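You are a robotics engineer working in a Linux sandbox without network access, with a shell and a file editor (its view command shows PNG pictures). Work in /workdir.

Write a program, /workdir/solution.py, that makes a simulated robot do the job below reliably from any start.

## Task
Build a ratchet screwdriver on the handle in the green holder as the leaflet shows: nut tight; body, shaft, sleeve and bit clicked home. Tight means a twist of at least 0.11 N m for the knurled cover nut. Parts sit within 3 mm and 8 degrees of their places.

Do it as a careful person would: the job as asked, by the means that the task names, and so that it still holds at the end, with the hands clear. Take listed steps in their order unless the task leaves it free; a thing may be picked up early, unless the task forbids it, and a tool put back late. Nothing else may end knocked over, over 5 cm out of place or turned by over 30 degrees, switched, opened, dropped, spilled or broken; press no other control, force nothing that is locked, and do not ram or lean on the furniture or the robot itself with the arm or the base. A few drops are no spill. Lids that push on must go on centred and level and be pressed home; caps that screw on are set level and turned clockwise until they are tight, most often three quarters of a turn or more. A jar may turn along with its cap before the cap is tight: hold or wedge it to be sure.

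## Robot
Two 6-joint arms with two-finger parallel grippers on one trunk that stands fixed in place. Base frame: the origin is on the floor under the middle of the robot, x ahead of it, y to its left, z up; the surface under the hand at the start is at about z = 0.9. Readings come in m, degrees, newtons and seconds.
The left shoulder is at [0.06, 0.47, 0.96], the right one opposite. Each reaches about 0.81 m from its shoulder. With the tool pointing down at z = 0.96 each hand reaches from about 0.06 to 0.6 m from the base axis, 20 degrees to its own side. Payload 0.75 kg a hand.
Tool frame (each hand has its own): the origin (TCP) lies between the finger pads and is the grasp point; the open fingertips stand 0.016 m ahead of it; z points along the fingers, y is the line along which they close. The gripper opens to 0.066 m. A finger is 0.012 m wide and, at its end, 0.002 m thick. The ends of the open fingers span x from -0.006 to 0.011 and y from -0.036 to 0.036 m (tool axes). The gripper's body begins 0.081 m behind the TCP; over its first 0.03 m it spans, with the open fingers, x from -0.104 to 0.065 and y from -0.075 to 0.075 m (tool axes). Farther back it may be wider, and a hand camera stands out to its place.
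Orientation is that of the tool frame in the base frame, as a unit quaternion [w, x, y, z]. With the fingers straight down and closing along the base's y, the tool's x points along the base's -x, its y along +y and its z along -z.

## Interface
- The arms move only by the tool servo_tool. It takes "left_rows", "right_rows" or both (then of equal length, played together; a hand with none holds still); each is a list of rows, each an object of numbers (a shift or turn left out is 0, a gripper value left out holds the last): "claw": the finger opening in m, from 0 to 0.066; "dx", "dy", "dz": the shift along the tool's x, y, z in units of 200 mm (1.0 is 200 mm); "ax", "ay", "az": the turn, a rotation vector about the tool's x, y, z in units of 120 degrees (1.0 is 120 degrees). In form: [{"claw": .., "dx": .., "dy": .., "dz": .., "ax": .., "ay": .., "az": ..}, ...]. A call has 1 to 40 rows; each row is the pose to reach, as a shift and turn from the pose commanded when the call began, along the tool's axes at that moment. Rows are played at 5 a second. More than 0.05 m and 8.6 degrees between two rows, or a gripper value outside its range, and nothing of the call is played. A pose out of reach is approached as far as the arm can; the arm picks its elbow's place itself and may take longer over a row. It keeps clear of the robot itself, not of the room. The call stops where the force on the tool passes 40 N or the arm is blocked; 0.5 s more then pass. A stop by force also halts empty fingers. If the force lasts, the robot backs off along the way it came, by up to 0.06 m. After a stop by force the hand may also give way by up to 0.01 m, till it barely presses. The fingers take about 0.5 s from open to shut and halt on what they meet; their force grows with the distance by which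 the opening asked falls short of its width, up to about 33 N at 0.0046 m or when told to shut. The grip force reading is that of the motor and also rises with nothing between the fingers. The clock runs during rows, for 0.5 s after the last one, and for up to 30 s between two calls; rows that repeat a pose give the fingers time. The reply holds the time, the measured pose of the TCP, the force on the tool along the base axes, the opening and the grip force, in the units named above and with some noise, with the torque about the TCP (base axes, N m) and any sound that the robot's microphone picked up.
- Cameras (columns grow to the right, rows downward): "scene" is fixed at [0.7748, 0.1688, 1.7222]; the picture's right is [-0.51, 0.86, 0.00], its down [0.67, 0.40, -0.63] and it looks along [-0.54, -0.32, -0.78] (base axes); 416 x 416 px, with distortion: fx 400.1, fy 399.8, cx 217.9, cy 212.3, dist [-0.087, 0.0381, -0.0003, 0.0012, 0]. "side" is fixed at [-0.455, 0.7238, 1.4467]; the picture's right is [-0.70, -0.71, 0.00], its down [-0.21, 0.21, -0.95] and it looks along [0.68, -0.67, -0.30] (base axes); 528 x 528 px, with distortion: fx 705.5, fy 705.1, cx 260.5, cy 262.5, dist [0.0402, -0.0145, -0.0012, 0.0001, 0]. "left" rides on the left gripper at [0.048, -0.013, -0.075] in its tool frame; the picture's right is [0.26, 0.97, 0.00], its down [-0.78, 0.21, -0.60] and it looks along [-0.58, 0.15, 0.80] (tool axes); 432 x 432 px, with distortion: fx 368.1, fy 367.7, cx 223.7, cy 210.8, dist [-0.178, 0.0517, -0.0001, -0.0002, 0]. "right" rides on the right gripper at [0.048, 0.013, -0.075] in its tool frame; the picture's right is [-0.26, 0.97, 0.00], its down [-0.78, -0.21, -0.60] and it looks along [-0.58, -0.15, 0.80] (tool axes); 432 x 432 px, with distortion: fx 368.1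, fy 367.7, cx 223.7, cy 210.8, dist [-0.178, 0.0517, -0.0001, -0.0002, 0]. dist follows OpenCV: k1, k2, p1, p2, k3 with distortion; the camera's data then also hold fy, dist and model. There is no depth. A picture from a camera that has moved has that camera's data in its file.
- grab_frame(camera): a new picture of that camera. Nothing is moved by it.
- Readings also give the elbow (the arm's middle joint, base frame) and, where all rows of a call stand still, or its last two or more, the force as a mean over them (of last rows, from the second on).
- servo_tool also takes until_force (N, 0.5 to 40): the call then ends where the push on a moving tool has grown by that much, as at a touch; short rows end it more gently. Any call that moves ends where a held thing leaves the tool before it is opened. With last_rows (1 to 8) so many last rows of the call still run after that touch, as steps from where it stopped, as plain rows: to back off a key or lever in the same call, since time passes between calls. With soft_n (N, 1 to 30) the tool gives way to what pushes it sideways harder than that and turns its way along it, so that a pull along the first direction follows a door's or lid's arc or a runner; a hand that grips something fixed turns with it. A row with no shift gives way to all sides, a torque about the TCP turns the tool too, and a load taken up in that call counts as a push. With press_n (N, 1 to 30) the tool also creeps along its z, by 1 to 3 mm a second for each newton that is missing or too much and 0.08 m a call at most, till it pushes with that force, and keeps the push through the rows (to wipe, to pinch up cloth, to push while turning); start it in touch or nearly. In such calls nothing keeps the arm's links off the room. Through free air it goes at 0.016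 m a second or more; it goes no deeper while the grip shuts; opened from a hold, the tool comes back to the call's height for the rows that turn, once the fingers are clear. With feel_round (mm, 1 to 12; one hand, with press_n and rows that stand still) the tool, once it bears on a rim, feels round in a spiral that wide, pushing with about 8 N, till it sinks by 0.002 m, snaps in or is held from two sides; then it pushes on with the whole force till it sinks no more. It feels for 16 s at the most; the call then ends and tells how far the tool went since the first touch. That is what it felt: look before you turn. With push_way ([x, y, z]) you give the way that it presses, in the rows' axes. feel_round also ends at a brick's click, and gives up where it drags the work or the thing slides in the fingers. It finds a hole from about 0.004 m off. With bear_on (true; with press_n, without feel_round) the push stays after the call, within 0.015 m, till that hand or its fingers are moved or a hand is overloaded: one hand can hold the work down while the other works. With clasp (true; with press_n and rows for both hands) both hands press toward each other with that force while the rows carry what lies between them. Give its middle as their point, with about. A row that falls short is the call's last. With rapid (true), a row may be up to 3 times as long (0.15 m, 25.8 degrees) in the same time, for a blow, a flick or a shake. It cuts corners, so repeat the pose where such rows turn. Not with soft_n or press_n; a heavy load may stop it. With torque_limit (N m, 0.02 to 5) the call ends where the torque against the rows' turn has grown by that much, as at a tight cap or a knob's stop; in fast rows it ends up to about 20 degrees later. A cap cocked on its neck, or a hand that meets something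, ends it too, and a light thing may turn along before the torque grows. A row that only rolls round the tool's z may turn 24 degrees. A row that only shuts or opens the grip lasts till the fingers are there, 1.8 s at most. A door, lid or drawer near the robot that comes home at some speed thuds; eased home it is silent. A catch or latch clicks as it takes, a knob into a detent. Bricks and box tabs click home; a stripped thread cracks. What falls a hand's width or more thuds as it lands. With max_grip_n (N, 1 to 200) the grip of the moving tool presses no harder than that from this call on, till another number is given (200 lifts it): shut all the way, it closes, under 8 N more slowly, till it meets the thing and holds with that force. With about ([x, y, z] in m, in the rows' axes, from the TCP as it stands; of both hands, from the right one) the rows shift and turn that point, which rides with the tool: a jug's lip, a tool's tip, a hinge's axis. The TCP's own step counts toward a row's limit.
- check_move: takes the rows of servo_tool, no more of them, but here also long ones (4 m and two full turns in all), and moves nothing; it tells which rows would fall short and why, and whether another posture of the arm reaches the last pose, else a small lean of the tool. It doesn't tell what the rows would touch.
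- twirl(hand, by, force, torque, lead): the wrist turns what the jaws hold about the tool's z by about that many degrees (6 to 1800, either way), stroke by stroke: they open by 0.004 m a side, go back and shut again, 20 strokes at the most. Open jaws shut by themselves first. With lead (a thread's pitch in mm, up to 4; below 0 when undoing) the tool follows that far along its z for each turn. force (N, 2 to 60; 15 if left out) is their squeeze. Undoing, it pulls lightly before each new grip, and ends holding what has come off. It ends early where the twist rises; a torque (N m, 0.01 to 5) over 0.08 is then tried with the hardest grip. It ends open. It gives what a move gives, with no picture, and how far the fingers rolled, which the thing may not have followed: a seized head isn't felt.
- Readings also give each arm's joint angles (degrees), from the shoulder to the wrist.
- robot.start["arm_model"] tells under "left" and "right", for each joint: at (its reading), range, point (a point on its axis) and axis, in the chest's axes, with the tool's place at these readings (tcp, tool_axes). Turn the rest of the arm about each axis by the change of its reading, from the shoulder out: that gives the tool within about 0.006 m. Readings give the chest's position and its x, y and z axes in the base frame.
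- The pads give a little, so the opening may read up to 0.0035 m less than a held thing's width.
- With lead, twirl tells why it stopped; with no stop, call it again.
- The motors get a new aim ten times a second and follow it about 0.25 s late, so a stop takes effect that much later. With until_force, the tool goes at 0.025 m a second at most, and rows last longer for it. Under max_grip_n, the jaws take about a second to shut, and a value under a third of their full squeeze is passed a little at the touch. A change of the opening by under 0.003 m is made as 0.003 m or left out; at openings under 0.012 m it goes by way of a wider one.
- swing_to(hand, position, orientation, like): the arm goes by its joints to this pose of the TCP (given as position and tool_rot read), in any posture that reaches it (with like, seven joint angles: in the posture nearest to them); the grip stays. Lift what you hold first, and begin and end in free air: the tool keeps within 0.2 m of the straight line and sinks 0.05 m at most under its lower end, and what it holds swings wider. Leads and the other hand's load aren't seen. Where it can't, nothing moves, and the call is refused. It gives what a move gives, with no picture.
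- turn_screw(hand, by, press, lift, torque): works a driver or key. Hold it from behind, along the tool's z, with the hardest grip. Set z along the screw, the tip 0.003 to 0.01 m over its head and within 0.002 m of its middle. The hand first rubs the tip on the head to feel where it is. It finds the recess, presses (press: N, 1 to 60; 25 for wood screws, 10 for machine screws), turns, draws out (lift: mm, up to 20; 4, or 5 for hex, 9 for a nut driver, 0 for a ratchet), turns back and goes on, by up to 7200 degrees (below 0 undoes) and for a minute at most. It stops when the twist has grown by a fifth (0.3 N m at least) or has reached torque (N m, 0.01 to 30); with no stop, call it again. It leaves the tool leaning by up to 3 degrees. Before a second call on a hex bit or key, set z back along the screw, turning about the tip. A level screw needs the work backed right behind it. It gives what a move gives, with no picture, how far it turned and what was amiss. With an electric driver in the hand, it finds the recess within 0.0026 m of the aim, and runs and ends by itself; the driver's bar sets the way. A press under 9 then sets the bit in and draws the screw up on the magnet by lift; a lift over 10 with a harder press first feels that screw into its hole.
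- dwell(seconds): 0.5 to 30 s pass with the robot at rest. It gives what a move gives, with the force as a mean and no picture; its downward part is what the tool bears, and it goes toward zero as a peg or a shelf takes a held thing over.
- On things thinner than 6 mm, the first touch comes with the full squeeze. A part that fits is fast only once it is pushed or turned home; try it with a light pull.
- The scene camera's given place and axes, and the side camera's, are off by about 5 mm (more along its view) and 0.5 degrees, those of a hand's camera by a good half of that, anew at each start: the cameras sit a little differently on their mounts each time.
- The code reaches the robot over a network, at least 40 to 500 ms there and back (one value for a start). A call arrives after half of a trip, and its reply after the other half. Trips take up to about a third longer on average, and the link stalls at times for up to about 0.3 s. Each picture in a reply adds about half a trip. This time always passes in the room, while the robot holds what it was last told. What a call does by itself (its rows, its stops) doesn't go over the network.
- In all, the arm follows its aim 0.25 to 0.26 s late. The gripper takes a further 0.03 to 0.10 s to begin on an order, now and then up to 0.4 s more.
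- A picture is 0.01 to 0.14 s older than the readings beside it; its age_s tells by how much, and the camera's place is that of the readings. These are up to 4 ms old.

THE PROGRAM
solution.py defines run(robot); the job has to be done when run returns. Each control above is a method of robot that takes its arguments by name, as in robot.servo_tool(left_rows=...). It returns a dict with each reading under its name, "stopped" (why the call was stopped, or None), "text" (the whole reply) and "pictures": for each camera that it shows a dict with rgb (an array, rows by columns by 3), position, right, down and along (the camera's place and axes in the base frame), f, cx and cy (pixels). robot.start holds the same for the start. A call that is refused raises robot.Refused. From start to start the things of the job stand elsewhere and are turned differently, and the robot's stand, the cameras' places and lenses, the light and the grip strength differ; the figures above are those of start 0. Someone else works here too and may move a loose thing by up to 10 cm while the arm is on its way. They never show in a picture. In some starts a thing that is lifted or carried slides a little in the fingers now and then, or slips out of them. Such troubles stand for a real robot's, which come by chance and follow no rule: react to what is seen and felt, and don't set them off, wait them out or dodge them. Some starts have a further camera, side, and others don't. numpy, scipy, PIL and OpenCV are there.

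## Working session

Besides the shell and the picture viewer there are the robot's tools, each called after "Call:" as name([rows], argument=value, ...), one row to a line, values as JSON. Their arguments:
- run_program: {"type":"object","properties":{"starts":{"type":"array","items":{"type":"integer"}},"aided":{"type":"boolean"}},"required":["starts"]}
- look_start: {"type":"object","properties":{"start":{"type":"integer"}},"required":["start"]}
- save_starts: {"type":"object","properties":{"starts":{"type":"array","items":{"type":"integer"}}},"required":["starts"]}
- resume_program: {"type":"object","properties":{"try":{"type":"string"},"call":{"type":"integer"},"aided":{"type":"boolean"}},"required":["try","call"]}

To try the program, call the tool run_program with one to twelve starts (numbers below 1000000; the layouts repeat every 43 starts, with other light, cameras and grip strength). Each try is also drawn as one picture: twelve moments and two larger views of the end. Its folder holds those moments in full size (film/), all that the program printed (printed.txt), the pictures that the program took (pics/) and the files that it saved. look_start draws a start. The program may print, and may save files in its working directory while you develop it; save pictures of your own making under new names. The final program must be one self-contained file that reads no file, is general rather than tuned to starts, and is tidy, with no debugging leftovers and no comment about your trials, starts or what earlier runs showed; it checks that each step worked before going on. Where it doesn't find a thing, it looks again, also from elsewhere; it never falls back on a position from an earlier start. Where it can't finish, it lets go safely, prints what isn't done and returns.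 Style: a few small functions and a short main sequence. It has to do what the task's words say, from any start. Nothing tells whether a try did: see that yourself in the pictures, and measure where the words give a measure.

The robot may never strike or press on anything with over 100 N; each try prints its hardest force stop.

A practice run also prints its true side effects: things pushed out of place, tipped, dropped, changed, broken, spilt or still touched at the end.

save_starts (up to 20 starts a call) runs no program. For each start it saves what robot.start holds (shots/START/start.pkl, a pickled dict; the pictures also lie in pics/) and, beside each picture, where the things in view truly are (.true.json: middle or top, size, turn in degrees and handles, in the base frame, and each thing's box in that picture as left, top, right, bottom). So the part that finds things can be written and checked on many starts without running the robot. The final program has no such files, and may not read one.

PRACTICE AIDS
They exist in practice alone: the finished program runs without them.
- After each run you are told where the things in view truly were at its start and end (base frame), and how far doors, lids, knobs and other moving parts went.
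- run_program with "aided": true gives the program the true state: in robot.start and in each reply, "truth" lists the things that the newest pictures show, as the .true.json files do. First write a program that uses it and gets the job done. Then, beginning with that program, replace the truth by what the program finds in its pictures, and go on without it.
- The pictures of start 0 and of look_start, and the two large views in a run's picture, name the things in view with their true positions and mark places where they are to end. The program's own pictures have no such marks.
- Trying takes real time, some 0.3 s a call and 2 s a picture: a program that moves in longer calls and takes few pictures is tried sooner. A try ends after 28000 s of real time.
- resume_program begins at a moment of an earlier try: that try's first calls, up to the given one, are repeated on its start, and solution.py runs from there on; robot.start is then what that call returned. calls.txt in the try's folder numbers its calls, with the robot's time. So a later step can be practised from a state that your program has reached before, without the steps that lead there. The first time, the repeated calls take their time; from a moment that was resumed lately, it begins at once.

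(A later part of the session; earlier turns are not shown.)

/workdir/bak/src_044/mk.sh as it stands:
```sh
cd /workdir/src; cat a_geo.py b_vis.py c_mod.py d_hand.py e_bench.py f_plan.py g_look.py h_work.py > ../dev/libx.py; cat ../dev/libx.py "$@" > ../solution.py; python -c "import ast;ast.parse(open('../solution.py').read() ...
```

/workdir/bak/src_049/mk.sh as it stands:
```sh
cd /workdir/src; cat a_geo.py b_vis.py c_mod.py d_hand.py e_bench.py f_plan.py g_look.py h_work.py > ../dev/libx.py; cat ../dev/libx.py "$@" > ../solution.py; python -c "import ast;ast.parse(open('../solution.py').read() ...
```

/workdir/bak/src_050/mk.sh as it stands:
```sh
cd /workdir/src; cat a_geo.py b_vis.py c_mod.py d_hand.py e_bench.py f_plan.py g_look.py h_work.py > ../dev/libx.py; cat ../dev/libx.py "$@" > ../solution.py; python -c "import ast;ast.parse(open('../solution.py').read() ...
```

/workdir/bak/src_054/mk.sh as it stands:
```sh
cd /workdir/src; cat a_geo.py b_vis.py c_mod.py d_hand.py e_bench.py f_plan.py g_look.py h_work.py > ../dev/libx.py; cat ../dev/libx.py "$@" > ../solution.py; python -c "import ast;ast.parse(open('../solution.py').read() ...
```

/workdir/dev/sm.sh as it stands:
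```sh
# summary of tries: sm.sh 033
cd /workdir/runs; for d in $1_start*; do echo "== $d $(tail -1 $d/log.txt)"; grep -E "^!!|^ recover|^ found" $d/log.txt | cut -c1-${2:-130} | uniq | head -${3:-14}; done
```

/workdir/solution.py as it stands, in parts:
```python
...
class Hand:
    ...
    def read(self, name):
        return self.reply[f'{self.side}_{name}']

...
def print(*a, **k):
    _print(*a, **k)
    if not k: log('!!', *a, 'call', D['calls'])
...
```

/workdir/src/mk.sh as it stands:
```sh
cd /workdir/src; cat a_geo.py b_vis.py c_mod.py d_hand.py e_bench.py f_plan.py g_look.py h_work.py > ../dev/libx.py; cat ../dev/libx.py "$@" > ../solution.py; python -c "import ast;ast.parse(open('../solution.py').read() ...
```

Call:
run_program(starts=[36,38,39,43,89,90,92,98,101,102,103,104])

```text
start 36: the program ran to its end; ended at 1813 s after 829 calls; force stops 0; side effects: none; picture: runs/054_start36/film.png
truly, at the start (base frame, m): small bronze bush middle [0.355, 0.205, 0.931], turned -85.0 degrees; steel pawl middle [0.359, 0.161, 0.929], turned -85.0 degrees; steel pawl middle [0.363, 0.116, 0.929], turned -85.0 degrees; ratchet gear middle [0.421, 0.141, 0.932], turned -85.0 degrees; fluted selector collar middle [0.429, 0.043, 0.932], turned -85.0 degrees; rod magnet middle [0.367, 0.071, 0.928], turned -85.0 degrees; ratchet body middle [0.415, 0.201, 0.927], turned -85.0 degrees; knurled cover nut middle [0.434, -0.014, 0.934], turned -85.0 degrees; screwdriver shaft middle [0.425, 0.091, 0.95], turned -85.0 degrees; bit holder sleeve middle [0.371, 0.026, 0.94], turned -85.0 degrees; new cross-head bit middle [0.288, -0.014, 0.903], turned -172.0 degrees; deep nineteen millimetre socket middle [0.374, -0.581, 0.938], turned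 -99.0 degrees; beige parts board middle [0.394, 0.098, 0.912], turned -85.0 degrees; short twelve millimetre socket middle [0.313, -0.639, 0.919], turned -96.0 degrees; deep twenty-four millimetre socket middle [0.449, -0.581, 0.938], turned -79.0 degrees; short twenty-two millimetre socket middle [0.385, -0.638, 0.919], turned -98.0 degrees
truly, at the end (base frame, m): small bronze bush middle [0.373, -0.17, 1.025], turned -124.0 degrees; steel pawl middle [0.373, -0.16, 1.033], turned 89.0 degrees; steel pawl middle [0.373, -0.18, 1.033], turned 88.0 degrees; ratchet gear middle [0.373, -0.17, 1.038], turned -96.0 degrees; fluted selector collar middle [0.373, -0.17, 1.026], turned -92.0 degrees; rod magnet middle [0.373, -0.17, 1.113], turned -139.0 degrees; ratchet body middle [0.373, -0.17, 1.017], turned -91.0 degrees; knurled cover nut middle [0.373, -0.17, 1.042], turned -91.0 degrees; screwdriver shaft middle [0.373, -0.17, 1.078], turned -96.0 degrees; bit holder sleeve middle [0.373, -0.17, 1.118], turned -95.0 degrees; new cross-head bit middle [0.373, -0.17, 1.132], turned 78.0 degrees; deep nineteen millimetre socket middle [0.374, -0.581, 0.938], turned -99.0 degrees; short twelve millimetre socket middle [0.313, -0.639, 0.919], turned -96.0 degrees; deep twenty-four millimetre socket middle [0.449, -0.581, 0.938], turned -79.0 degrees; short twenty-two millimetre socket middle [0.385, -0.638, 0.919], turned -98.0 degrees; deep seventeen millimetre socket middle [0.452, -0.639, 0.938], turned -78.0 degrees

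start 38: the program ran to its end; ended at 1621 s after 760 calls; force stops 0; side effects: none; picture: runs/054_start38/film.png
truly, at the start (base frame, m): small bronze bush middle [0.331, 0.176, 0.931], turned -86.0 degrees; steel pawl middle [0.334, 0.131, 0.929], turned -86.0 degrees; steel pawl middle [0.337, 0.086, 0.929], turned -86.0 degrees; ratchet gear middle [0.395, 0.11, 0.932], turned -86.0 degrees; fluted selector collar middle [0.402, 0.013, 0.932], turned -86.0 degrees; rod magnet middle [0.34, 0.041, 0.928], turned -86.0 degrees; ratchet body middle [0.391, 0.17, 0.927], turned -86.0 degrees; knurled cover nut middle [0.406, -0.045, 0.934], turned -86.0 degrees; screwdriver shaft middle [0.399, 0.06, 0.95], turned -86.0 degrees; bit holder sleeve middle [0.343, -0.004, 0.94], turned -86.0 degrees; new cross-head bit middle [0.306, -0.075, 0.903], turned -128.0 degrees; deep nineteen millimetre socket middle [0.374, -0.581, 0.938], turned -99.0 degrees; beige parts board middle [0.368, 0.068, 0.912], turned -86.0 degrees; deep twenty-four millimetre socket middle [0.449, -0.581, 0.938], turned -79.0 degrees; short twelve millimetre socket middle [0.313, -0.639, 0.919], turned -96.0 degrees; short twenty-two millimetre socket middle [0.385, -0.638, 0.919], turned -98.0 degrees
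truly, at the end (base frame, m): small bronze bush middle [0.373, -0.17, 1.025], turned -121.0 degrees; steel pawl middle [0.373, -0.16, 1.033], turned 89.0 degrees; steel pawl middle [0.373, -0.18, 1.033], turned 88.0 degrees; ratchet gear middle [0.373, -0.17, 1.038], turned -154.0 degrees; fluted selector collar middle [0.373, -0.17, 1.026], turned -92.0 degrees; ratchet body middle [0.373, -0.17, 1.017], turned -92.0 degrees; knurled cover nut middle [0.373, -0.17, 1.042], turned -163.0 degrees; screwdriver shaft middle [0.373, -0.17, 1.078], turned -94.0 degrees; bit holder sleeve middle [0.373, -0.17, 1.118], turned -93.0 degrees; new cross-head bit middle [0.373, -0.17, 1.132], turned 87.0 degrees; deep nineteen millimetre socket middle [0.374, -0.581, 0.938], turned -99.0 degrees; short twelve millimetre socket middle [0.313, -0.639, 0.919], turned -96.0 degrees; deep twenty-four millimetre socket middle [0.449, -0.581, 0.938], turned -79.0 degrees; short twenty-two millimetre socket middle [0.385, -0.638, 0.919], turned -98.0 degrees; deep seventeen millimetre socket middle [0.452, -0.639, 0.938], turned -78.0 degrees; short nineteen millimetre socket middle [0.313, -0.7, 0.919], turned -94.0 degrees

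start 39: the program ran to its end; ended at 2014 s after 884 calls; force stops 0; side effects: none; picture: runs/054_start39/film.png
truly, at the start (base frame, m): small bronze bush middle [0.34, 0.276, 0.931], turned -90.0 degrees; steel pawl middle [0.34, 0.231, 0.929], turned -90.0 degrees; steel pawl middle [0.34, 0.186, 0.929], turned -90.0 degrees; ratchet gear middle [0.4, 0.206, 0.932], turned -90.0 degrees; fluted selector collar middle [0.399, 0.108, 0.932], turned -90.0 degrees; rod magnet middle [0.34, 0.141, 0.928], turned -90.0 degrees; ratchet body middle [0.4, 0.266, 0.927], turned -90.0 degrees; knurled cover nut middle [0.399, 0.05, 0.934], turned -90.0 degrees; screwdriver shaft middle [0.4, 0.156, 0.95], turned -90.0 degrees; bit holder sleeve middle [0.339, 0.096, 0.94], turned -90.0 degrees; new cross-head bit middle [0.464, 0.073, 0.903], turned -50.0 degrees; deep nineteen millimetre socket middle [0.374, -0.531, 0.938], turned -99.0 degrees; short twelve millimetre socket middle [0.313, -0.589, 0.919], turned -96.0 degrees; deep twenty-four millimetre socket middle [0.449, -0.531, 0.938], turned -79.0 degrees; short twenty-two millimetre socket middle [0.385, -0.588, 0.919], turned -98.0 degrees; beige parts board middle [0.37, 0.166, 0.912], turned -90.0 degrees
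truly, at the end (base frame, m): small bronze bush middle [0.373, -0.12, 1.025], turned -151.0 degrees; steel pawl middle [0.373, -0.11, 1.033], turned 87.0 degrees; steel pawl middle [0.373, -0.13, 1.033], turned 88.0 degrees; ratchet gear middle [0.373, -0.12, 1.038], turned -75.0 degrees; fluted selector collar middle [0.373, -0.12, 1.026], turned -91.0 degrees; ratchet body middle [0.373, -0.12, 1.017], turned -92.0 degrees; knurled cover nut middle [0.373, -0.12, 1.042], turned -93.0 degrees; screwdriver shaft middle [0.373, -0.12, 1.078], turned -75.0 degrees; bit holder sleeve middle [0.373, -0.12, 1.118], turned -78.0 degrees; new cross-head bit middle [0.373, -0.12, 1.132], turned -18.0 degrees; deep nineteen millimetre socket middle [0.374, -0.531, 0.938], turned -99.0 degrees; short twelve millimetre socket middle [0.313, -0.589, 0.919], turned -96.0 degrees; deep twenty-four millimetre socket middle [0.449, -0.531, 0.938], turned -79.0 degrees; short twenty-two millimetre socket middle [0.385, -0.588, 0.919], turned -98.0 degrees; deep seventeen millimetre socket middle [0.452, -0.589, 0.938], turned -78.0 degrees; short nineteen millimetre socket middle [0.313, -0.65, 0.919], turned -94.0 degrees
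the shaft is not where it was

start 43: the program ran to its end; ended at 1888 s after 819 calls; force stops 0; side effects: none; picture: runs/054_start43/film.png
truly, at the start (base frame, m): small bronze bush middle [0.365, 0.202, 0.931], turned -90.0 degrees; steel pawl middle [0.365, 0.157, 0.929], turned -90.0 degrees; steel pawl middle [0.365, 0.112, 0.929], turned -90.0 degrees; ratchet gear middle [0.425, 0.132, 0.932], turned -90.0 degrees; fluted selector collar middle [0.425, 0.034, 0.932], turned -90.0 degrees; rod magnet middle [0.365, 0.067, 0.928], turned -90.0 degrees; ratchet body middle [0.425, 0.192, 0.927], turned -90.0 degrees; knurled cover nut middle [0.425, -0.024, 0.934], turned -90.0 degrees; screwdriver shaft middle [0.425, 0.082, 0.95], turned -90.0 degrees; bit holder sleeve middle [0.365, 0.022, 0.94], turned -90.0 degrees; deep nineteen millimetre socket middle [0.374, -0.581, 0.938], turned -99.0 degrees; deep twenty-four millimetre socket middle [0.449, -0.581, 0.938], turned -79.0 degrees; short twelve millimetre socket middle [0.313, -0.639, 0.919], turned -96.0 degrees; beige parts board middle [0.395, 0.092, 0.912], turned -90.0 degrees; short twenty-two millimetre socket middle [0.385, -0.638, 0.919], turned -98.0 degrees; deep seventeen millimetre socket middle [0.452, -0.639, 0.938], turned -78.0 degrees
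truly, at the end (base frame, m): small bronze bush middle [0.373, -0.17, 1.025], turned -126.0 degrees; steel pawl middle [0.373, -0.16, 1.033], turned 89.0 degrees; steel pawl middle [0.373, -0.18, 1.033], turned 89.0 degrees; ratchet gear middle [0.373, -0.17, 1.038], turned -154.0 degrees; fluted selector collar middle [0.373, -0.17, 1.026], turned -92.0 degrees; rod magnet middle [0.373, -0.17, 1.113], turned -128.0 degrees; ratchet body middle [0.373, -0.17, 1.017], turned -91.0 degrees; knurled cover nut middle [0.373, -0.17, 1.042], turned 156.0 degrees; screwdriver shaft middle [0.373, -0.17, 1.078], turned -94.0 degrees; bit holder sleeve middle [0.373, -0.17, 1.118], turned -93.0 degrees; new cross-head bit middle [0.373, -0.17, 1.132], turned 28.0 degrees; deep nineteen millimetre socket middle [0.374, -0.581, 0.938], turned -99.0 degrees; short twelve millimetre socket middle [0.313, -0.639, 0.919], turned -96.0 degrees; deep twenty-four millimetre socket middle [0.449, -0.581, 0.938], turned -79.0 degrees; short twenty-two millimetre socket middle [0.385, -0.638, 0.919], turned -98.0 degrees; deep seventeen millimetre socket middle [0.452, -0.639, 0.938], turned -78.0 degrees
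the bush is not where it was

start 89: the program ran to its end; ended at 2301 s after 868 calls; force stops 0; side effects: none; picture: runs/054_start89/film.png
truly, at the start (base frame, m): small bronze bush middle [0.332, 0.205, 0.931], turned -90.0 degrees; steel pawl middle [0.332, 0.16, 0.929], turned -90.0 degrees; steel pawl middle [0.332, 0.115, 0.929], turned -90.0 degrees; ratchet gear middle [0.392, 0.136, 0.932], turned -90.0 degrees; fluted selector collar middle [0.392, 0.038, 0.932], turned -90.0 degrees; rod magnet middle [0.332, 0.07, 0.928], turned -90.0 degrees; ratchet body middle [0.392, 0.196, 0.927], turned -90.0 degrees; knurled cover nut middle [0.392, -0.02, 0.934], turned -90.0 degrees; screwdriver shaft middle [0.392, 0.086, 0.95], turned -90.0 degrees; bit holder sleeve middle [0.332, 0.025, 0.94], turned -90.0 degrees; new cross-head bit middle [0.356, -0.079, 0.903], turned -97.0 degrees; deep nineteen millimetre socket middle [0.374, -0.581, 0.938], turned -99.0 degrees; beige parts board middle [0.362, 0.095, 0.912], turned -90.0 degrees; deep twenty-four millimetre socket middle [0.449, -0.581, 0.938], turned -79.0 degrees; short twelve millimetre socket middle [0.313, -0.639, 0.919], turned -96.0 degrees; short twenty-two millimetre socket middle [0.385, -0.638, 0.919], turned -98.0 degrees
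truly, at the end (base frame, m): small bronze bush middle [0.373, -0.17, 1.025], turned -150.0 degrees; steel pawl middle [0.373, -0.16, 1.033], turned 89.0 degrees; steel pawl middle [0.372, -0.18, 1.033], turned 89.0 degrees; ratchet gear middle [0.373, -0.17, 1.038], turned -90.0 degrees; fluted selector collar middle [0.373, -0.17, 1.026], turned -91.0 degrees; rod magnet middle [0.373, -0.17, 1.113], turned -125.0 degrees; ratchet body middle [0.373, -0.17, 1.017], turned 89.0 degrees; knurled cover nut middle [0.373, -0.17, 1.042], turned -91.0 degrees; screwdriver shaft middle [0.373, -0.17, 1.078], turned -90.0 degrees; bit holder sleeve middle [0.373, -0.17, 1.118], turned -90.0 degrees; new cross-head bit middle [0.373, -0.17, 1.132], turned 32.0 degrees; deep nineteen millimetre socket middle [0.374, -0.581, 0.938], turned -99.0 degrees; short twelve millimetre socket middle [0.313, -0.639, 0.919], turned -96.0 degrees; deep twenty-four millimetre socket middle [0.449, -0.581, 0.938], turned -79.0 degrees; short twenty-two millimetre socket middle [0.385, -0.638, 0.919], turned -98.0 degrees; deep seventeen millimetre socket middle [0.452, -0.639, 0.938], turned -78.0 degrees
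the body is not where it was

start 90: the program ran to its end; ended at 1861 s after 832 calls; force stops 0; side effects: none; picture: runs/054_start90/film.png
truly, at the start (base frame, m): small bronze bush middle [0.333, 0.174, 0.931], turned -81.0 degrees; steel pawl middle [0.341, 0.13, 0.929], turned -81.0 degrees; steel pawl middle [0.348, 0.085, 0.929], turned -81.0 degrees; ratchet gear middle [0.404, 0.115, 0.932], turned -81.0 degrees; fluted selector collar middle [0.42, 0.018, 0.932], turned -81.0 degrees; rod magnet middle [0.355, 0.041, 0.928], turned -81.0 degrees; ratchet body middle [0.394, 0.174, 0.927], turned -81.0 degrees; knurled cover nut middle [0.429, -0.039, 0.934], turned -81.0 degrees; screwdriver shaft middle [0.412, 0.065, 0.95], turned -81.0 degrees; bit holder sleeve middle [0.363, -0.004, 0.94], turned -81.0 degrees; new cross-head bit middle [0.322, -0.124, 0.903], turned 84.0 degrees; beige parts board middle [0.381, 0.07, 0.912], turned -81.0 degrees; deep nineteen millimetre socket middle [0.374, -0.631, 0.938], turned -99.0 degrees; deep twenty-four millimetre socket middle [0.449, -0.631, 0.938], turned -79.0 degrees; short twelve millimetre socket middle [0.313, -0.689, 0.919], turned -96.0 degrees; bare screwdriver handle middle [0.373, -0.22, 0.962], turned -90.0 degrees
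truly, at the end (base frame, m): small bronze bush middle [0.373, -0.22, 1.025], turned -119.0 degrees; steel pawl middle [0.373, -0.21, 1.033], turned 89.0 degrees; steel pawl middle [0.373, -0.23, 1.033], turned 89.0 degrees; ratchet gear middle [0.373, -0.22, 1.038], turned -148.0 degrees; fluted selector collar middle [0.373, -0.22, 1.026], turned -90.0 degrees; rod magnet middle [0.374, -0.22, 1.113], turned -99.0 degrees; ratchet body middle [0.373, -0.22, 1.017], turned -91.0 degrees; knurled cover nut middle [0.373, -0.22, 1.042], turned -155.0 degrees; screwdriver shaft middle [0.373, -0.22, 1.078], turned -89.0 degrees; bit holder sleeve middle [0.373, -0.22, 1.118], turned -89.0 degrees; new cross-head bit middle [0.373, -0.219, 1.132], turned 94.0 degrees; deep nineteen millimetre socket middle [0.374, -0.631, 0.938], turned -99.0 degrees; bare screwdriver handle middle [0.373, -0.22, 0.962], turned -91.0 degrees; deep twenty-four millimetre socket middle [0.449, -0.631, 0.938], turned -79.0 degrees; short twelve millimetre socket middle [0.313, -0.689, 0.919], turned -96.0 degrees; short twenty-two millimetre socket middle [0.385, -0.688, 0.919], turned -98.0 degrees
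the fingers have missed the bit

start 92: the program ran to its end; ended at 2024 s after 798 calls; force stops 0; side effects: none; picture: runs/054_start92/film.png
truly, at the start (base frame, m): small bronze bush middle [0.4, 0.18, 0.931], turned -94.0 degrees; steel pawl middle [0.397, 0.135, 0.929], turned -94.0 degrees; steel pawl middle [0.394, 0.09, 0.929], turned -94.0 degrees; ratchet gear middle [0.455, 0.105, 0.932], turned -94.0 degrees; fluted selector collar middle [0.448, 0.008, 0.932], turned -94.0 degrees; rod magnet middle [0.39, 0.045, 0.928], turned -94.0 degrees; ratchet body middle [0.459, 0.165, 0.927], turned -94.0 degrees; knurled cover nut middle [0.444, -0.05, 0.934], turned -94.0 degrees; screwdriver shaft middle [0.451, 0.055, 0.95], turned -94.0 degrees; bit holder sleeve middle [0.387, 0.0, 0.94], turned -94.0 degrees; new cross-head bit middle [0.514, -0.12, 0.903], turned 6.0 degrees; bare screwdriver handle middle [0.423, -0.22, 0.962], turned -90.0 degrees; beige parts board middle [0.422, 0.068, 0.912], turned -94.0 degrees; screwdriver leaflet middle [0.637, -0.268, 1.033], turned -90.0 degrees
truly, at the end (base frame, m): small bronze bush middle [0.423, -0.221, 1.025], turned -58.0 degrees; steel pawl middle [0.423, -0.21, 1.033], turned 90.0 degrees; steel pawl middle [0.423, -0.23, 1.033], turned 89.0 degrees; ratchet gear middle [0.423, -0.22, 1.038], turned -149.0 degrees; fluted selector collar middle [0.423, -0.22, 1.026], turned -91.0 degrees; rod magnet middle [0.423, -0.22, 1.113], turned -122.0 degrees; ratchet body middle [0.423, -0.22, 1.017], turned -91.0 degrees; knurled cover nut middle [0.423, -0.22, 1.042], turned -136.0 degrees; screwdriver shaft middle [0.423, -0.221, 1.078], turned -89.0 degrees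; bit holder sleeve middle [0.423, -0.221, 1.118], turned -90.0 degrees; new cross-head bit middle [0.423, -0.22, 1.132], turned 96.0 degrees; bare screwdriver handle middle [0.423, -0.22, 0.962], turned -91.0 degrees; short twelve millimetre socket middle [0.363, -0.689, 0.919], turned -96.0 degrees; deep twenty-four millimetre socket middle [0.499, -0.631, 0.938], turned -79.0 degrees; short twenty-two millimetre socket middle [0.435, -0.688, 0.919], turned -98.0 degrees; short nineteen millimetre socket middle [0.363, -0.75, 0.919], turned -94.0 degrees
truly, parts that move: purple case lid turns from 0 (shut) to 191 (open) degrees: 190.6 at the start, 190.6 to 190.6 on the way, 190.6 at the end
the bit is not where it was

start 98: the program ran to its end; ended at 2340 s after 1053 calls; force stops 0; side effects: none; picture: runs/054_start98/film.png
truly, at the start (base frame, m): small bronze bush middle [0.407, 0.189, 0.931], turned -102.0 degrees; steel pawl middle [0.397, 0.145, 0.929], turned -102.0 degrees; steel pawl middle [0.388, 0.101, 0.929], turned -102.0 degrees; ratchet gear middle [0.451, 0.108, 0.932], turned -102.0 degrees; fluted selector collar middle [0.43, 0.012, 0.932], turned -102.0 degrees; rod magnet middle [0.379, 0.057, 0.928], turned -102.0 degrees; ratchet body middle [0.464, 0.167, 0.927], turned -102.0 degrees; knurled cover nut middle [0.418, -0.044, 0.934], turned -102.0 degrees; screwdriver shaft middle [0.44, 0.059, 0.95], turned -102.0 degrees; bit holder sleeve middle [0.369, 0.013, 0.94], turned -102.0 degrees; new cross-head bit middle [0.346, -0.105, 0.903], turned -152.0 degrees; deep nineteen millimetre socket middle [0.424, -0.631, 0.938], turned -99.0 degrees; beige parts board middle [0.413, 0.075, 0.912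], turned -102.0 degrees; short twelve millimetre socket middle [0.363, -0.689, 0.919], turned -96.0 degrees; bare screwdriver handle middle [0.423, -0.22, 0.962], turned -90.0 degrees; deep twenty-four millimetre socket middle [0.499, -0.631, 0.938], turned -79.0 degrees
truly, at the end (base frame, m): small bronze bush middle [0.423, -0.22, 1.025], turned -101.0 degrees; steel pawl middle [0.422, -0.21, 1.033], turned 91.0 degrees; steel pawl middle [0.423, -0.23, 1.033], turned 91.0 degrees; ratchet gear middle [0.423, -0.22, 1.038], turned -142.0 degrees; fluted selector collar middle [0.422, -0.22, 1.026], turned -90.0 degrees; ratchet body middle [0.423, -0.22, 1.017], turned -89.0 degrees; knurled cover nut middle [0.423, -0.22, 1.042], turned -134.0 degrees; screwdriver shaft middle [0.423, -0.22, 1.078], turned -142.0 degrees; bit holder sleeve middle [0.423, -0.22, 1.118], turned -94.0 degrees; new cross-head bit middle [0.423, -0.22, 1.132], turned 27.0 degrees; deep nineteen millimetre socket middle [0.424, -0.631, 0.938], turned -99.0 degrees; bare screwdriver handle middle [0.423, -0.22, 0.962], turned -89.0 degrees; short twelve millimetre socket middle [0.363, -0.689, 0.919], turned -96.0 degrees; deep twenty-four millimetre socket middle [0.499, -0.631, 0.938], turned -79.0 degrees; short twenty-two millimetre socket middle [0.435, -0.688, 0.919], turned -98.0 degrees; short nineteen millimetre socket middle [0.363, -0.75, 0.919], turned -94.0 degrees
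the bush is not where it was
the fingers have missed the bush
the sleeve is not where it was
the bit is not where it was

start 101: the program ran to its end; ended at 2168 s after 878 calls; force stops 0; side effects: none; picture: runs/054_start101/film.png
truly, at the start (base frame, m): small bronze bush middle [0.376, 0.145, 0.931], turned -80.0 degrees; steel pawl middle [0.384, 0.1, 0.929], turned -80.0 degrees; steel pawl middle [0.392, 0.056, 0.929], turned -80.0 degrees; ratchet gear middle [0.448, 0.087, 0.932], turned -80.0 degrees; fluted selector collar middle [0.465, -0.01, 0.932], turned -80.0 degrees; rod magnet middle [0.4, 0.012, 0.928], turned -80.0 degrees; ratchet body middle [0.437, 0.146, 0.927], turned -80.0 degrees; knurled cover nut middle [0.476, -0.067, 0.934], turned -80.0 degrees; screwdriver shaft middle [0.457, 0.038, 0.95], turned -80.0 degrees; bit holder sleeve middle [0.409, -0.032, 0.94], turned -80.0 degrees; new cross-head bit middle [0.504, -0.166, 0.903], turned -87.0 degrees; bare screwdriver handle middle [0.423, -0.22, 0.962], turned -90.0 degrees; beige parts board middle [0.425, 0.042, 0.912], turned -80.0 degrees; screwdriver leaflet middle [0.631, -0.276, 1.033], turned -89.0 degrees
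truly, at the end (base frame, m): small bronze bush middle [0.423, -0.22, 1.025], turned -86.0 degrees; steel pawl middle [0.423, -0.21, 1.033], turned 89.0 degrees; steel pawl middle [0.423, -0.23, 1.033], turned -91.0 degrees; ratchet gear middle [0.423, -0.22, 1.038], turned -147.0 degrees; fluted selector collar middle [0.423, -0.22, 1.026], turned -94.0 degrees; ratchet body middle [0.423, -0.22, 1.017], turned -91.0 degrees; knurled cover nut middle [0.423, -0.22, 1.042], turned -91.0 degrees; screwdriver shaft middle [0.423, -0.22, 1.078], turned -87.0 degrees; bit holder sleeve middle [0.423, -0.22, 1.118], turned -83.0 degrees; new cross-head bit middle [0.423, -0.22, 1.132], turned 100.0 degrees; deep nineteen millimetre socket middle [0.424, -0.631, 0.938], turned -99.0 degrees; bare screwdriver handle middle [0.423, -0.22, 0.962], turned -91.0 degrees; short twelve millimetre socket middle [0.363, -0.689, 0.919], turned -96.0 degrees; deep twenty-four millimetre socket middle [0.499, -0.631, 0.938], turned -79.0 degrees; short twenty-two millimetre socket middle [0.435, -0.688, 0.919], turned -98.0 degrees; short nineteen millimetre socket middle [0.363, -0.75, 0.919], turned -94.0 degrees
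the bit is not where it was

start 102: the program ran to its end; ended at 2411 s after 1051 calls; force stops 0; side effects: none; picture: runs/054_start102/film.png
truly, at the start (base frame, m): small bronze bush middle [0.394, 0.226, 0.931], turned -91.0 degrees; steel pawl middle [0.394, 0.181, 0.929], turned -91.0 degrees; steel pawl middle [0.393, 0.136, 0.929], turned -91.0 degrees; ratchet gear middle [0.453, 0.155, 0.932], turned -91.0 degrees; fluted selector collar middle [0.452, 0.057, 0.932], turned -91.0 degrees; rod magnet middle [0.392, 0.091, 0.928], turned -91.0 degrees; ratchet body middle [0.454, 0.215, 0.927], turned -91.0 degrees; knurled cover nut middle [0.451, -0.001, 0.934], turned -91.0 degrees; screwdriver shaft middle [0.453, 0.105, 0.95], turned -91.0 degrees; bit holder sleeve middle [0.392, 0.046, 0.94], turned -91.0 degrees; new cross-head bit middle [0.367, -0.098, 0.903], turned -14.0 degrees; deep nineteen millimetre socket middle [0.424, -0.581, 0.938], turned -99.0 degrees; beige parts board middle [0.423, 0.115, 0.912], turned -91.0 degrees; short twelve millimetre socket middle [0.363, -0.639, 0.919], turned -96.0 degrees; deep twenty-four millimetre socket middle [0.499, -0.581, 0.938], turned -79.0 degrees; short twenty-two millimetre socket middle [0.435, -0.638, 0.919], turned -98.0 degrees
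truly, at the end (base frame, m): small bronze bush middle [0.423, -0.17, 1.025], turned -130.0 degrees; steel pawl middle [0.423, -0.16, 1.033], turned 90.0 degrees; steel pawl middle [0.423, -0.181, 1.033], turned 90.0 degrees; ratchet gear middle [0.423, -0.17, 1.038], turned -160.0 degrees; fluted selector collar middle [0.422, -0.17, 1.026], turned -90.0 degrees; rod magnet middle [0.423, -0.171, 1.113], turned -148.0 degrees; ratchet body middle [0.423, -0.17, 1.017], turned -90.0 degrees; knurled cover nut middle [0.423, -0.17, 1.042], turned -90.0 degrees; screwdriver shaft middle [0.423, -0.17, 1.078], turned -158.0 degrees; bit holder sleeve middle [0.423, -0.171, 1.118], turned -96.0 degrees; new cross-head bit middle [0.423, -0.171, 1.132], turned 140.0 degrees; deep nineteen millimetre socket middle [0.424, -0.581, 0.938], turned -99.0 degrees; short twelve millimetre socket middle [0.363, -0.639, 0.919], turned -96.0 degrees; deep twenty-four millimetre socket middle [0.499, -0.581, 0.938], turned -79.0 degrees; short twenty-two millimetre socket middle [0.435, -0.638, 0.919], turned -98.0 degrees; short nineteen millimetre socket middle [0.363, -0.7, 0.919], turned -94.0 degrees

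start 103: the program ran to its end; ended at 2207 s after 870 calls; force stops 0; side effects: none; picture: runs/054_start103/film.png
truly, at the start (base frame, m): small bronze bush middle [0.366, 0.242, 0.931], turned -100.0 degrees; steel pawl middle [0.358, 0.198, 0.929], turned -100.0 degrees; steel pawl middle [0.35, 0.153, 0.929], turned -100.0 degrees; ratchet gear middle [0.413, 0.162, 0.932], turned -100.0 degrees; fluted selector collar middle [0.396, 0.066, 0.932], turned -100.0 degrees; rod magnet middle [0.342, 0.109, 0.928], turned -100.0 degrees; ratchet body middle [0.424, 0.221, 0.927], turned -100.0 degrees; knurled cover nut middle [0.385, 0.009, 0.934], turned -100.0 degrees; screwdriver shaft middle [0.404, 0.113, 0.95], turned -100.0 degrees; bit holder sleeve middle [0.335, 0.065, 0.94], turned -100.0 degrees; new cross-head bit middle [0.261, -0.003, 0.903], turned -83.0 degrees; deep nineteen millimetre socket middle [0.374, -0.581, 0.938], turned -99.0 degrees; beige parts board middle [0.376, 0.128, 0.912], turned -100.0 degrees; deep twenty-four millimetre socket middle [0.449, -0.581, 0.938], turned -79.0 degrees; short twelve millimetre socket middle [0.313, -0.639, 0.919], turned -96.0 degrees; short twenty-two millimetre socket middle [0.385, -0.638, 0.919], turned -98.0 degrees
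truly, at the end (base frame, m): small bronze bush middle [0.373, -0.17, 1.025], turned 174.0 degrees; steel pawl middle [0.373, -0.16, 1.033], turned 89.0 degrees; steel pawl middle [0.373, -0.18, 1.033], turned 89.0 degrees; ratchet gear middle [0.373, -0.17, 1.038], turned -168.0 degrees; fluted selector collar middle [0.373, -0.17, 1.026], turned -93.0 degrees; rod magnet middle [0.373, -0.17, 1.113], turned -133.0 degrees; ratchet body middle [0.373, -0.17, 1.017], turned -91.0 degrees; knurled cover nut middle [0.373, -0.17, 1.042], turned -123.0 degrees; screwdriver shaft middle [0.373, -0.17, 1.078], turned -168.0 degrees; bit holder sleeve middle [0.373, -0.17, 1.118], turned -106.0 degrees; new cross-head bit middle [0.373, -0.17, 1.132], turned 71.0 degrees; deep nineteen millimetre socket middle [0.374, -0.581, 0.938], turned -99.0 degrees; short twelve millimetre socket middle [0.313, -0.639, 0.919], turned -96.0 degrees; deep twenty-four millimetre socket middle [0.449, -0.581, 0.938], turned -79.0 degrees; short twenty-two millimetre socket middle [0.385, -0.638, 0.919], turned -98.0 degrees; bare screwdriver handle middle [0.373, -0.17, 0.962], turned -91.0 degrees

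start 104: the program ran to its end; ended at 1896 s after 830 calls; force stops 0; side effects: none; picture: runs/054_start104/film.png
truly, at the start (base frame, m): small bronze bush middle [0.412, 0.176, 0.931], turned -91.0 degrees; steel pawl middle [0.411, 0.131, 0.929], turned -91.0 degrees; steel pawl middle [0.41, 0.086, 0.929], turned -91.0 degrees; ratchet gear middle [0.47, 0.105, 0.932], turned -91.0 degrees; fluted selector collar middle [0.468, 0.007, 0.932], turned -91.0 degrees; rod magnet middle [0.409, 0.041, 0.928], turned -91.0 degrees; ratchet body middle [0.471, 0.165, 0.927], turned -91.0 degrees; knurled cover nut middle [0.467, -0.051, 0.934], turned -91.0 degrees; screwdriver shaft middle [0.469, 0.055, 0.95], turned -91.0 degrees; bit holder sleeve middle [0.408, -0.003, 0.94], turned -91.0 degrees; new cross-head bit middle [0.356, -0.122, 0.903], turned 75.0 degrees; deep nineteen millimetre socket middle [0.424, -0.631, 0.938], turned -99.0 degrees; beige parts board middle [0.439, 0.066, 0.912], turned -91.0 degrees; short twelve millimetre socket middle [0.363, -0.689, 0.919], turned -96.0 degrees; deep twenty-four millimetre socket middle [0.499, -0.631, 0.938], turned -79.0 degrees; bare screwdriver handle middle [0.423, -0.22, 0.962], turned -90.0 degrees
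truly, at the end (base frame, m): small bronze bush middle [0.423, -0.22, 1.025], turned -122.0 degrees; steel pawl middle [0.423, -0.21, 1.033], turned 90.0 degrees; steel pawl middle [0.423, -0.23, 1.033], turned 88.0 degrees; ratchet gear middle [0.423, -0.22, 1.038], turned -149.0 degrees; fluted selector collar middle [0.423, -0.22, 1.026], turned -92.0 degrees; ratchet body middle [0.423, -0.22, 1.017], turned -90.0 degrees; knurled cover nut middle [0.423, -0.22, 1.042], turned 161.0 degrees; screwdriver shaft middle [0.423, -0.22, 1.078], turned -89.0 degrees; bit holder sleeve middle [0.423, -0.22, 1.118], turned -89.0 degrees; new cross-head bit middle [0.423, -0.22, 1.132], turned 31.0 degrees; deep nineteen millimetre socket middle [0.424, -0.631, 0.938], turned -99.0 degrees; bare screwdriver handle middle [0.423, -0.22, 0.962], turned -90.0 degrees; short twelve millimetre socket middle [0.363, -0.689, 0.919], turned -96.0 degrees; deep twenty-four millimetre socket middle [0.499, -0.631, 0.938], turned -79.0 degrees; screwdriver leaflet middle [0.594, -0.329, 1.033], turned -95.0 degrees; short twenty-two millimetre socket middle [0.435, -0.688, 0.919], turned -98.0 degrees
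```

```bash
cd /workdir; cp -r src bak/src_054b; sh dev/sm.sh 054 120 8; for d in runs/054_start*; do echo "$d clicks: $(awk '/^MOUNT/{p=$2} /click/{c[p]++} END{for(k in c) printf "%s:%d ",k,c[k]}' $d/log.txt) strokes $(grep -c stroke $d/log.txt) last $(grep stroke $d/log.txt | tail -1 | cut -c1-42) thud $(grep -c thud $d/log.txt)"; done
```

```text
== 054_start101 END calls 878 real 2107
 found [ 0.506 -0.169  0.903] T 
!! the bit is not where it was call 33
 recover [None, None] [22.9, 65.9]
 found [ 0.506 -0.168  0.903] T 
== 054_start102 END calls 1051 real 2317
 found [ 0.373 -0.091  0.903] T 
== 054_start103 END calls 870 real 2035
 found [ 0.278 -0.007  0.903] T 
== 054_start104 END calls 830 real 1944
 found [ 0.393 -0.124  0.903] T 
== 054_start36 END calls 829 real 1879
 found [ 0.288 -0.028  0.903] T 
== 054_start38 END calls 760 real 1722
 found [ 0.315 -0.082  0.903] T 
== 054_start39 END calls 884 real 2078
 found [0.479 0.077 0.903] T 
!! the shaft is not where it was call 543
 recover [None, None] [49.9, 25.0]
 found [0.409 0.157 0.913] T 
== 054_start43 END calls 819 real 1934
 found [ 0.42  -0.105  0.903] T 
!! the bush is not where it was call 152
 recover [None, None] [25.7, 20.0]
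 found [0.298 0.066 0.9  ] T 
== 054_start89 END calls 868 real 2285
 found [ 0.369 -0.078  0.903] T 
!! the body is not where it was call 61
 recover [None, None] [46.1, 36.4]
 found [ 0.297 -0.13   0.919] T 
== 054_start90 END calls 832 real 1974
 found [ 0.312 -0.127  0.903] T 
!! the fingers have missed the bit call 734
 recover [None, None] [0.0, 16.8]
 found [ 0.309 -0.13   0.903] T 
== 054_start92 END calls 798 real 2094
 found [ 0.517 -0.107  0.903] T 
!! the bit is not where it was call 25
 recover [None, None] [16.8, 66.1]
 found [ 0.499 -0.034  0.903] T 
== 054_start98 END calls 1053 real 2343
 found [ 0.35  -0.119  0.903] T 
!! the bush is not where it was call 139
 recover [None, None] [28.7, 20.3]
 found [ 0.387 -0.011  0.932] T 
!! the fingers have missed the bush call 260
 recover [None, None] [0.0, 66.0]
 found [ 0.376 -0.034  0.925] T 
!! the sleeve is not where it was call 791
runs/054_start101 clicks:  strokes 12 last   stroke [0.08 0.28 0.34] F[3.7, 2.4, 2.2] thud 0
runs/054_start102 clicks:  strokes 13 last   stroke [0.19 0.29] F[5.2, 2.7, 4.3] w38. thud 0
runs/054_start103 clicks:  strokes 13 last   stroke [0.32 0.33] F[1.2, -0.1, -2.8] w3 thud 0
runs/054_start104 clicks:  strokes 12 last   stroke [0.32 0.24] F[0.9, -0.3, 0.2] w38 thud 0
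runs/054_start36 clicks:  strokes 13 last   stroke [0.35 0.22] F[0.8, 0.2, -0.6] w37 thud 0
runs/054_start38 clicks:  strokes 12 last   stroke [0.37 0.14 0.3  0.27] F[-2.3, -2. thud 0
runs/054_start39 clicks:  strokes 13 last   stroke [0.29 0.26] F[-1.0, -1.3, -4.2] w thud 0
runs/054_start43 clicks:  strokes 12 last   stroke [0.33 0.36] F[-0.2, -2.8, -0.7] w thud 0
runs/054_start89 clicks:  strokes 13 last   stroke [0.33 0.27] F[1.5, 1.3, 0.9] w37. thud 0
runs/054_start90 clicks:  strokes 13 last   stroke [0.51 0.33] F[2.0, 0.3, -0.5] w38 thud 0
runs/054_start92 clicks:  strokes 13 last   stroke [0.35 0.28] F[-3.3, -1.6, 0.2] w3 thud 0
runs/054_start98 clicks:  strokes 13 last   stroke [0.32 0.36] F[0.7, 0.8, 0.3] w38. thud 1
```

```bash
cd /workdir; grep -hE "^     <" runs/054_start101/log.txt | sed 's/^ *< [0-9]* //' | cut -c1-110 | sort | uniq -c | sort -rn | head; ls runs/054_start101 | grep -v jpg | head -30; grep -n "clicked" src/*.py | head
```

```text
      4  heard: snap
calls.txt
film
film.png
log.txt
pics
printed.txt
shots.pkl
solution.py
state_bit.pkl
state_body.pkl
state_bush.pkl
state_collar.pkl
state_gear.pkl
state_magnet.pkl
state_nut.pkl
state_pawl1.pkl
state_pawl2.pkl
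state_shaft.pkl
state_sleeve.pkl
src/d_hand.py:14:        self.aim, self.clicked, self.thudded = self.reading(), False, False
src/d_hand.py:90:            self.clicked |= 'snap' in self.reply['text']
src/h_work.py:14:    part.known = not part.missed and part.shown(look(bench, hand, part, {part: spread}), 0.3 if hand.clicked else 0.4)
src/h_work.py:163:        if not hand.clicked and hand.above(bench.seat(part) @ way, corner) > -5:
src/h_work.py:220:    elif firm and not hand.clicked or proud(part) > 2:
src/h_work.py:223:    require(proud(part) < (0.6 if firm and not hand.clicked else 2), f'the {part.name} is not home')
src/h_work.py:338:            bench.right.clicked = False
src/x_exp.py:6:    self.clicked |= 'snap' in self.reply['text']
src/x_res.py:7:            bench.right.clicked = False
```

```bash
cd /workdir; for d in runs/054_start*; do echo "$d snaps: $(awk '/^MOUNT/{p=$2} /heard: snap/{c[p]++} END{for(k in c) printf "%s:%d ",k,c[k]}' $d/log.txt)"; done; grep -A12 "MOUNT magnet" runs/054_start98/log.txt | cut -c1-140 | head -5; for s in 38 39 98 101 104; do echo == $s; awk '/^MOUNT magnet/{p=1} /^MOUNT sleeve/{p=0} p' runs/054_start$s/log.txt | grep -E "release|look" | tail -3 | cut -c1-140; done
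```

```text
runs/054_start101 snaps: shaft:1 body:1 bit:1 sleeve:1 
runs/054_start102 snaps: shaft:1 body:1 bit:1 sleeve:1 
runs/054_start103 snaps: shaft:1 body:1 bit:1 sleeve:1 
runs/054_start104 snaps: shaft:1 body:1 bit:1 sleeve:1 
runs/054_start36 snaps: shaft:1 body:1 bit:1 sleeve:1 
runs/054_start38 snaps: shaft:1 body:1 bit:1 sleeve:1 
runs/054_start39 snaps: shaft:1 body:1 bit:1 sleeve:1 
runs/054_start43 snaps: shaft:1 body:1 bit:1 sleeve:1 
runs/054_start89 snaps: shaft:1 body:1 bit:1 sleeve:1 
runs/054_start90 snaps: shaft:1 body:1 bit:1 sleeve:1 
runs/054_start92 snaps: shaft:1 body:1 bit:1 sleeve:1 
runs/054_start98 snaps: shaft:1 body:1 bit:1 sleeve:1 
MOUNT magnet call 757 clock 1634.5 real 1802
 plan magnet right cost 31 lean 25 25 w6 to shaft up [0.42, -0.223, 1.106] [61, 37, 60, -6, 59, 15] [36, 0, 80, -4, 76, 8] 0s
   look 165 r d4.0 [-0.6 -0.7 2.6 -0.0 1.9 -0.4] 0.36/0.39  magnet:0.72 [1.1 1.9 0.2 0.2 0.4 -0.0] T 
   look 166 r d0.9 [0.0 0.0 0.0 0.0 0.0 0.0] 0.29/0.29  magnet:0.66 [0.0 0.0 0.0 0.0 0.0 0.0] T 
   look 167 r d1.1 [-1.0 1.3 -1.3 -0.2 -0.8 0.1] 0.27/0.31  magnet:0.77 [-0.2 0.6 0.0 0.2 -0.1 -0.0] T 
== 38
   look 132 r d0.8 [-0.3 -0.2 0.3 -0.0 -0.0 0.0] 0.65 shaft:0.62 magnet:0.55 [-0.0 0.0 -0.0 -0.0 -0.1 0.0] T 
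  release [0.1 0.7 3.4 0.1 -0.1 -0.0] F[2.4, 2.4, 1.5] w4.5
   look 133 r d0.8 [-0.2 -0.1 0.0 0.0 0.0 -0.1] 0.67  magnet:0.61 [0.1 -0.0 0.2 -0.0 0.1 0.0] T 
== 39
   look 153 r d0.8 [0.1 0.3 -0.3 0.2 -0.1 -0.0] 0.64 shaft:0.56 magnet:-1.00 [0.0 -0.0 -0.1 -0.0 0.1 -0.1] T 
  release [0.9 0.6 2.6 0.5 -0.5 0.1] F[2.4, 2.6, 3.6] w4.8
   look 154 r d0.9 [0.0 0.1 0.4 -0.1 0.1 0.1] 0.68  magnet:0.54 [0.1 -0.1 -0.1 0.2 0.2 0.0] T 
== 98
   look 170 r d0.8 [0.1 -0.2 0.4 -0.1 0.0 -0.1] 0.61 shaft:0.61 magnet:0.51 [-0.1 -0.0 -0.0 -0.0 -0.2 -0.0] T 
  release [0.6 0.1 3.8 0.1 -0.3 -0.0] F[0.5, 0.4, -0.1] w4.6
   look 171 r d0.8 [-0.1 -0.1 0.3 0.0 0.0 -0.0] 0.67  magnet:0.61 [-0.1 0.1 0.6 0.0 0.2 -0.0] T 
== 101
   look 146 r d0.8 [0.2 -0.5 0.1 -0.1 -0.3 0.1] 0.62 shaft:0.59 magnet:-1.00 [0.0 0.0 0.0 0.0 0.1 0.0] T 
  release [0.4 -0.3 3.7 -0.7 -0.8 -0.0] F[-2.4, -0.5, -2.8] w4.4
   look 147 r d0.9 [-0.6 -0.4 -0.0 0.1 0.2 -0.0] 0.66  magnet:0.60 [-0.0 0.1 0.1 -0.0 0.1 -0.0] T 
== 104
   look 149 r d0.7 [-0.3 -0.1 0.4 -0.0 0.0 0.0] 0.70 shaft:0.64 magnet:0.47 [-0.0 -0.0 -0.0 -0.0 -0.1 -0.1] T 
  release [-0.3 -0.1 3.6 0.2 -0.3 0.2] F[2.3, 0.7, 1.2] w4.6
   look 150 r d0.8 [0.1 0.0 0.4 -0.0 0.0 -0.0] 0.72  magnet:0.63 [0.0 -0.0 0.5 -0.0 -0.1 -0.0] T 
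```

View /workdir/runs/054_start98/film.png

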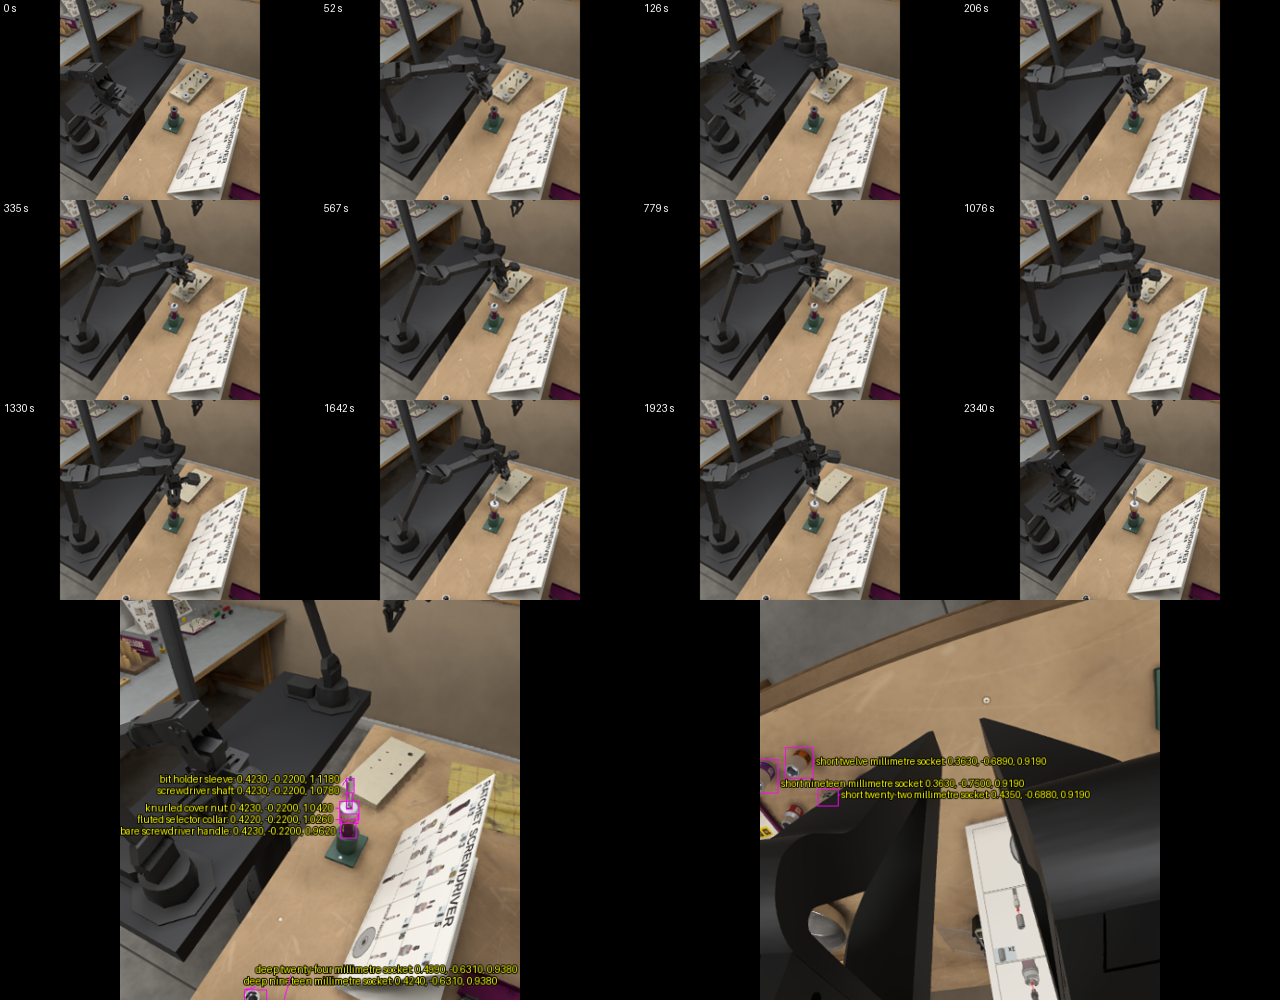

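```bash
cd /workdir/src; sh mk.sh; cd ..; wc solution.py; grep -nE "print\(|open\(|pickle|imwrite|truth|debug|TODO|trial|start [0-9]" solution.py; echo; grep -nE "^\s*#|  # " solution.py | cut -c1-170; python - <<'E'
import ast,re,collections
s=open('/workdir/solution.py').read(); t=ast.parse(s)
names=[]
for n in ast.walk(t):
    if isinstance(n,(ast.FunctionDef,ast.ClassDef)): names.append(n.name)
for n in t.body:
    if isinstance(n,ast.Assign):
        for g in n.targets: names+= [e.id for e in ast.walk(g) if isinstance(e,ast.Name)]
    if isinstance(n,(ast.Import,ast.ImportFrom)): names+=[(a.asname or a.name) for a in n.names]
print('unused',[n for n in set(names) if len(re.findall(r'\b'+re.escape(n)+r'\b',s))<2])
print(max(map(len,s.split('\n'))), sum(len(l)>130 for l in s.split('\n')))
print(sorted(((n.end_lineno-n.lineno+1,n.name) for n in ast.walk(t) if isinstance(n,ast.FunctionDef)),reverse=True)[:8])
E
sed -n 1,30p solution.py
```

```text
 1701 11332 88988 solution.py
1162:    def trial(pose):
1171:    return max(map(trial, poses[:6]), key=lambda result: result[0], default=(0, None))
1645:            print(trouble := str(mishap))
1697:        print('Not done:', ', '.join(part.name for part in left))

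29:# ---------------------------------------------------------------- poses
95:# ---------------------------------------------------------------- the arms' kinematics
100:MIRROR = -1, 1, 1, -1, 1, -1  # the signs of the left arm's own readings
128:# ---------------------------------------------------------------- shapes, and fitting them to pictures
419:# ---------------------------------------------------------------- the things
491:# rack: its place on the board; seat: its place on the host; symmetry: degrees after which it fits again;
492:# grip, width, step: the height at which it is held, its width from there up, and the degrees between ways to hold it;
493:# mouth, depth: how far above the seat its foot meets the host, and where it is let go; push: the opening to click it with
512:# ---------------------------------------------------------------- the hands
714:# ---------------------------------------------------------------- what is known of the bench
838:# ---------------------------------------------------------------- planning
840:# picks, holds: the tool's poses in the part's frame, before and after the fingers have shut and so turned the part square
842:# onward: for a stand, [(hand, grasps with the cost of the rest of the way, obstacles)]
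1055:# ---------------------------------------------------------------- looking
1358:# ---------------------------------------------------------------- handling the parts
1361:THREAD, TIGHT = 3 * 360, 0.17  # the degrees that the nut takes, and the twist in N m at which it counts as tight
1362:# for a part that does not go in: mm farther from the camera, which tells depth least well, and degrees of twist
1449:    # a pawl keeps to the outer wall of its slot, or its foot lands on the bush
unused []
135 9
[(41, 'look'), (30, 'insert'), (29, 'pick'), (28, 'push'), (23, 'grasps'), (22, 'route'), (20, 'next_move'), (19, 'tighten')]
"""Builds the ratchet screwdriver on the handle in the green holder.

Poses are 4x4 matrices in the base frame, in metres; the sizes of things are in millimetres.
"""
from collections import namedtuple
from contextlib import suppress
from copy import copy
from itertools import combinations, product

import cv2
import numpy as np
from scipy.spatial import ConvexHull
from scipy.spatial.transform import Rotation

MM, DEG = 1e-3, np.pi / 180
UNITS = np.repeat([MM, DEG], 3)
TABLE = 0.9


class Mishap(Exception):
    """A step that has not worked."""


def require(condition, trouble):
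    if not condition:
        raise Mishap(trouble)


# ---------------------------------------------------------------- poses
```

```bash
cd /workdir/src; sed -i 's/def trial(pose)/def refined(pose)/; s/map(trial, /map(refined, /' g_look.py; grep -n "refined" *.py; sh mk.sh; cd ..; cp solution.py bak/solution_final1.py; cp -r src bak/src_055; python -c "
import importlib.util as u; s=u.spec_from_file_location('s','solution.py'); m=u.module_from_spec(s); s.loader.exec_module(m); print(m.run)"; ls runs | sed 's/.*start//' | sort -n | uniq | tr '\n' ' '
```

```text
b_vis.py:228:def refined(picture, scene, z):
b_vis.py:254:    score, z, owners, match = max((refined(picture, scaled, z) for z in starts), key=lambda result: result[0])
g_look.py:110:    def refined(pose):
g_look.py:119:    return max(map(refined, poses[:6]), key=lambda result: result[0], default=(0, None))
<function run at 0x7fa24e35bba0>
0 1 2 3 4 5 6 7 8 9 10 11 12 14 15 16 17 18 19 20 21 22 23 24 25 26 27 28 29 30 31 32 33 34 35 36 37 38 39 43 44 45 46 47 48 49 50 51 52 53 54 55 56 57 58 59 60 61 62 63 64 65 66 67 68 69 70 71 72 73 74 75 76 77 78 79 80 81 82 86 87 88 89 90 91 92 93 94 95 96 97 98 99 100 101 102 103 104 106 107 110 111 113 114 115 117 118 119 122 123 124 125 
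```

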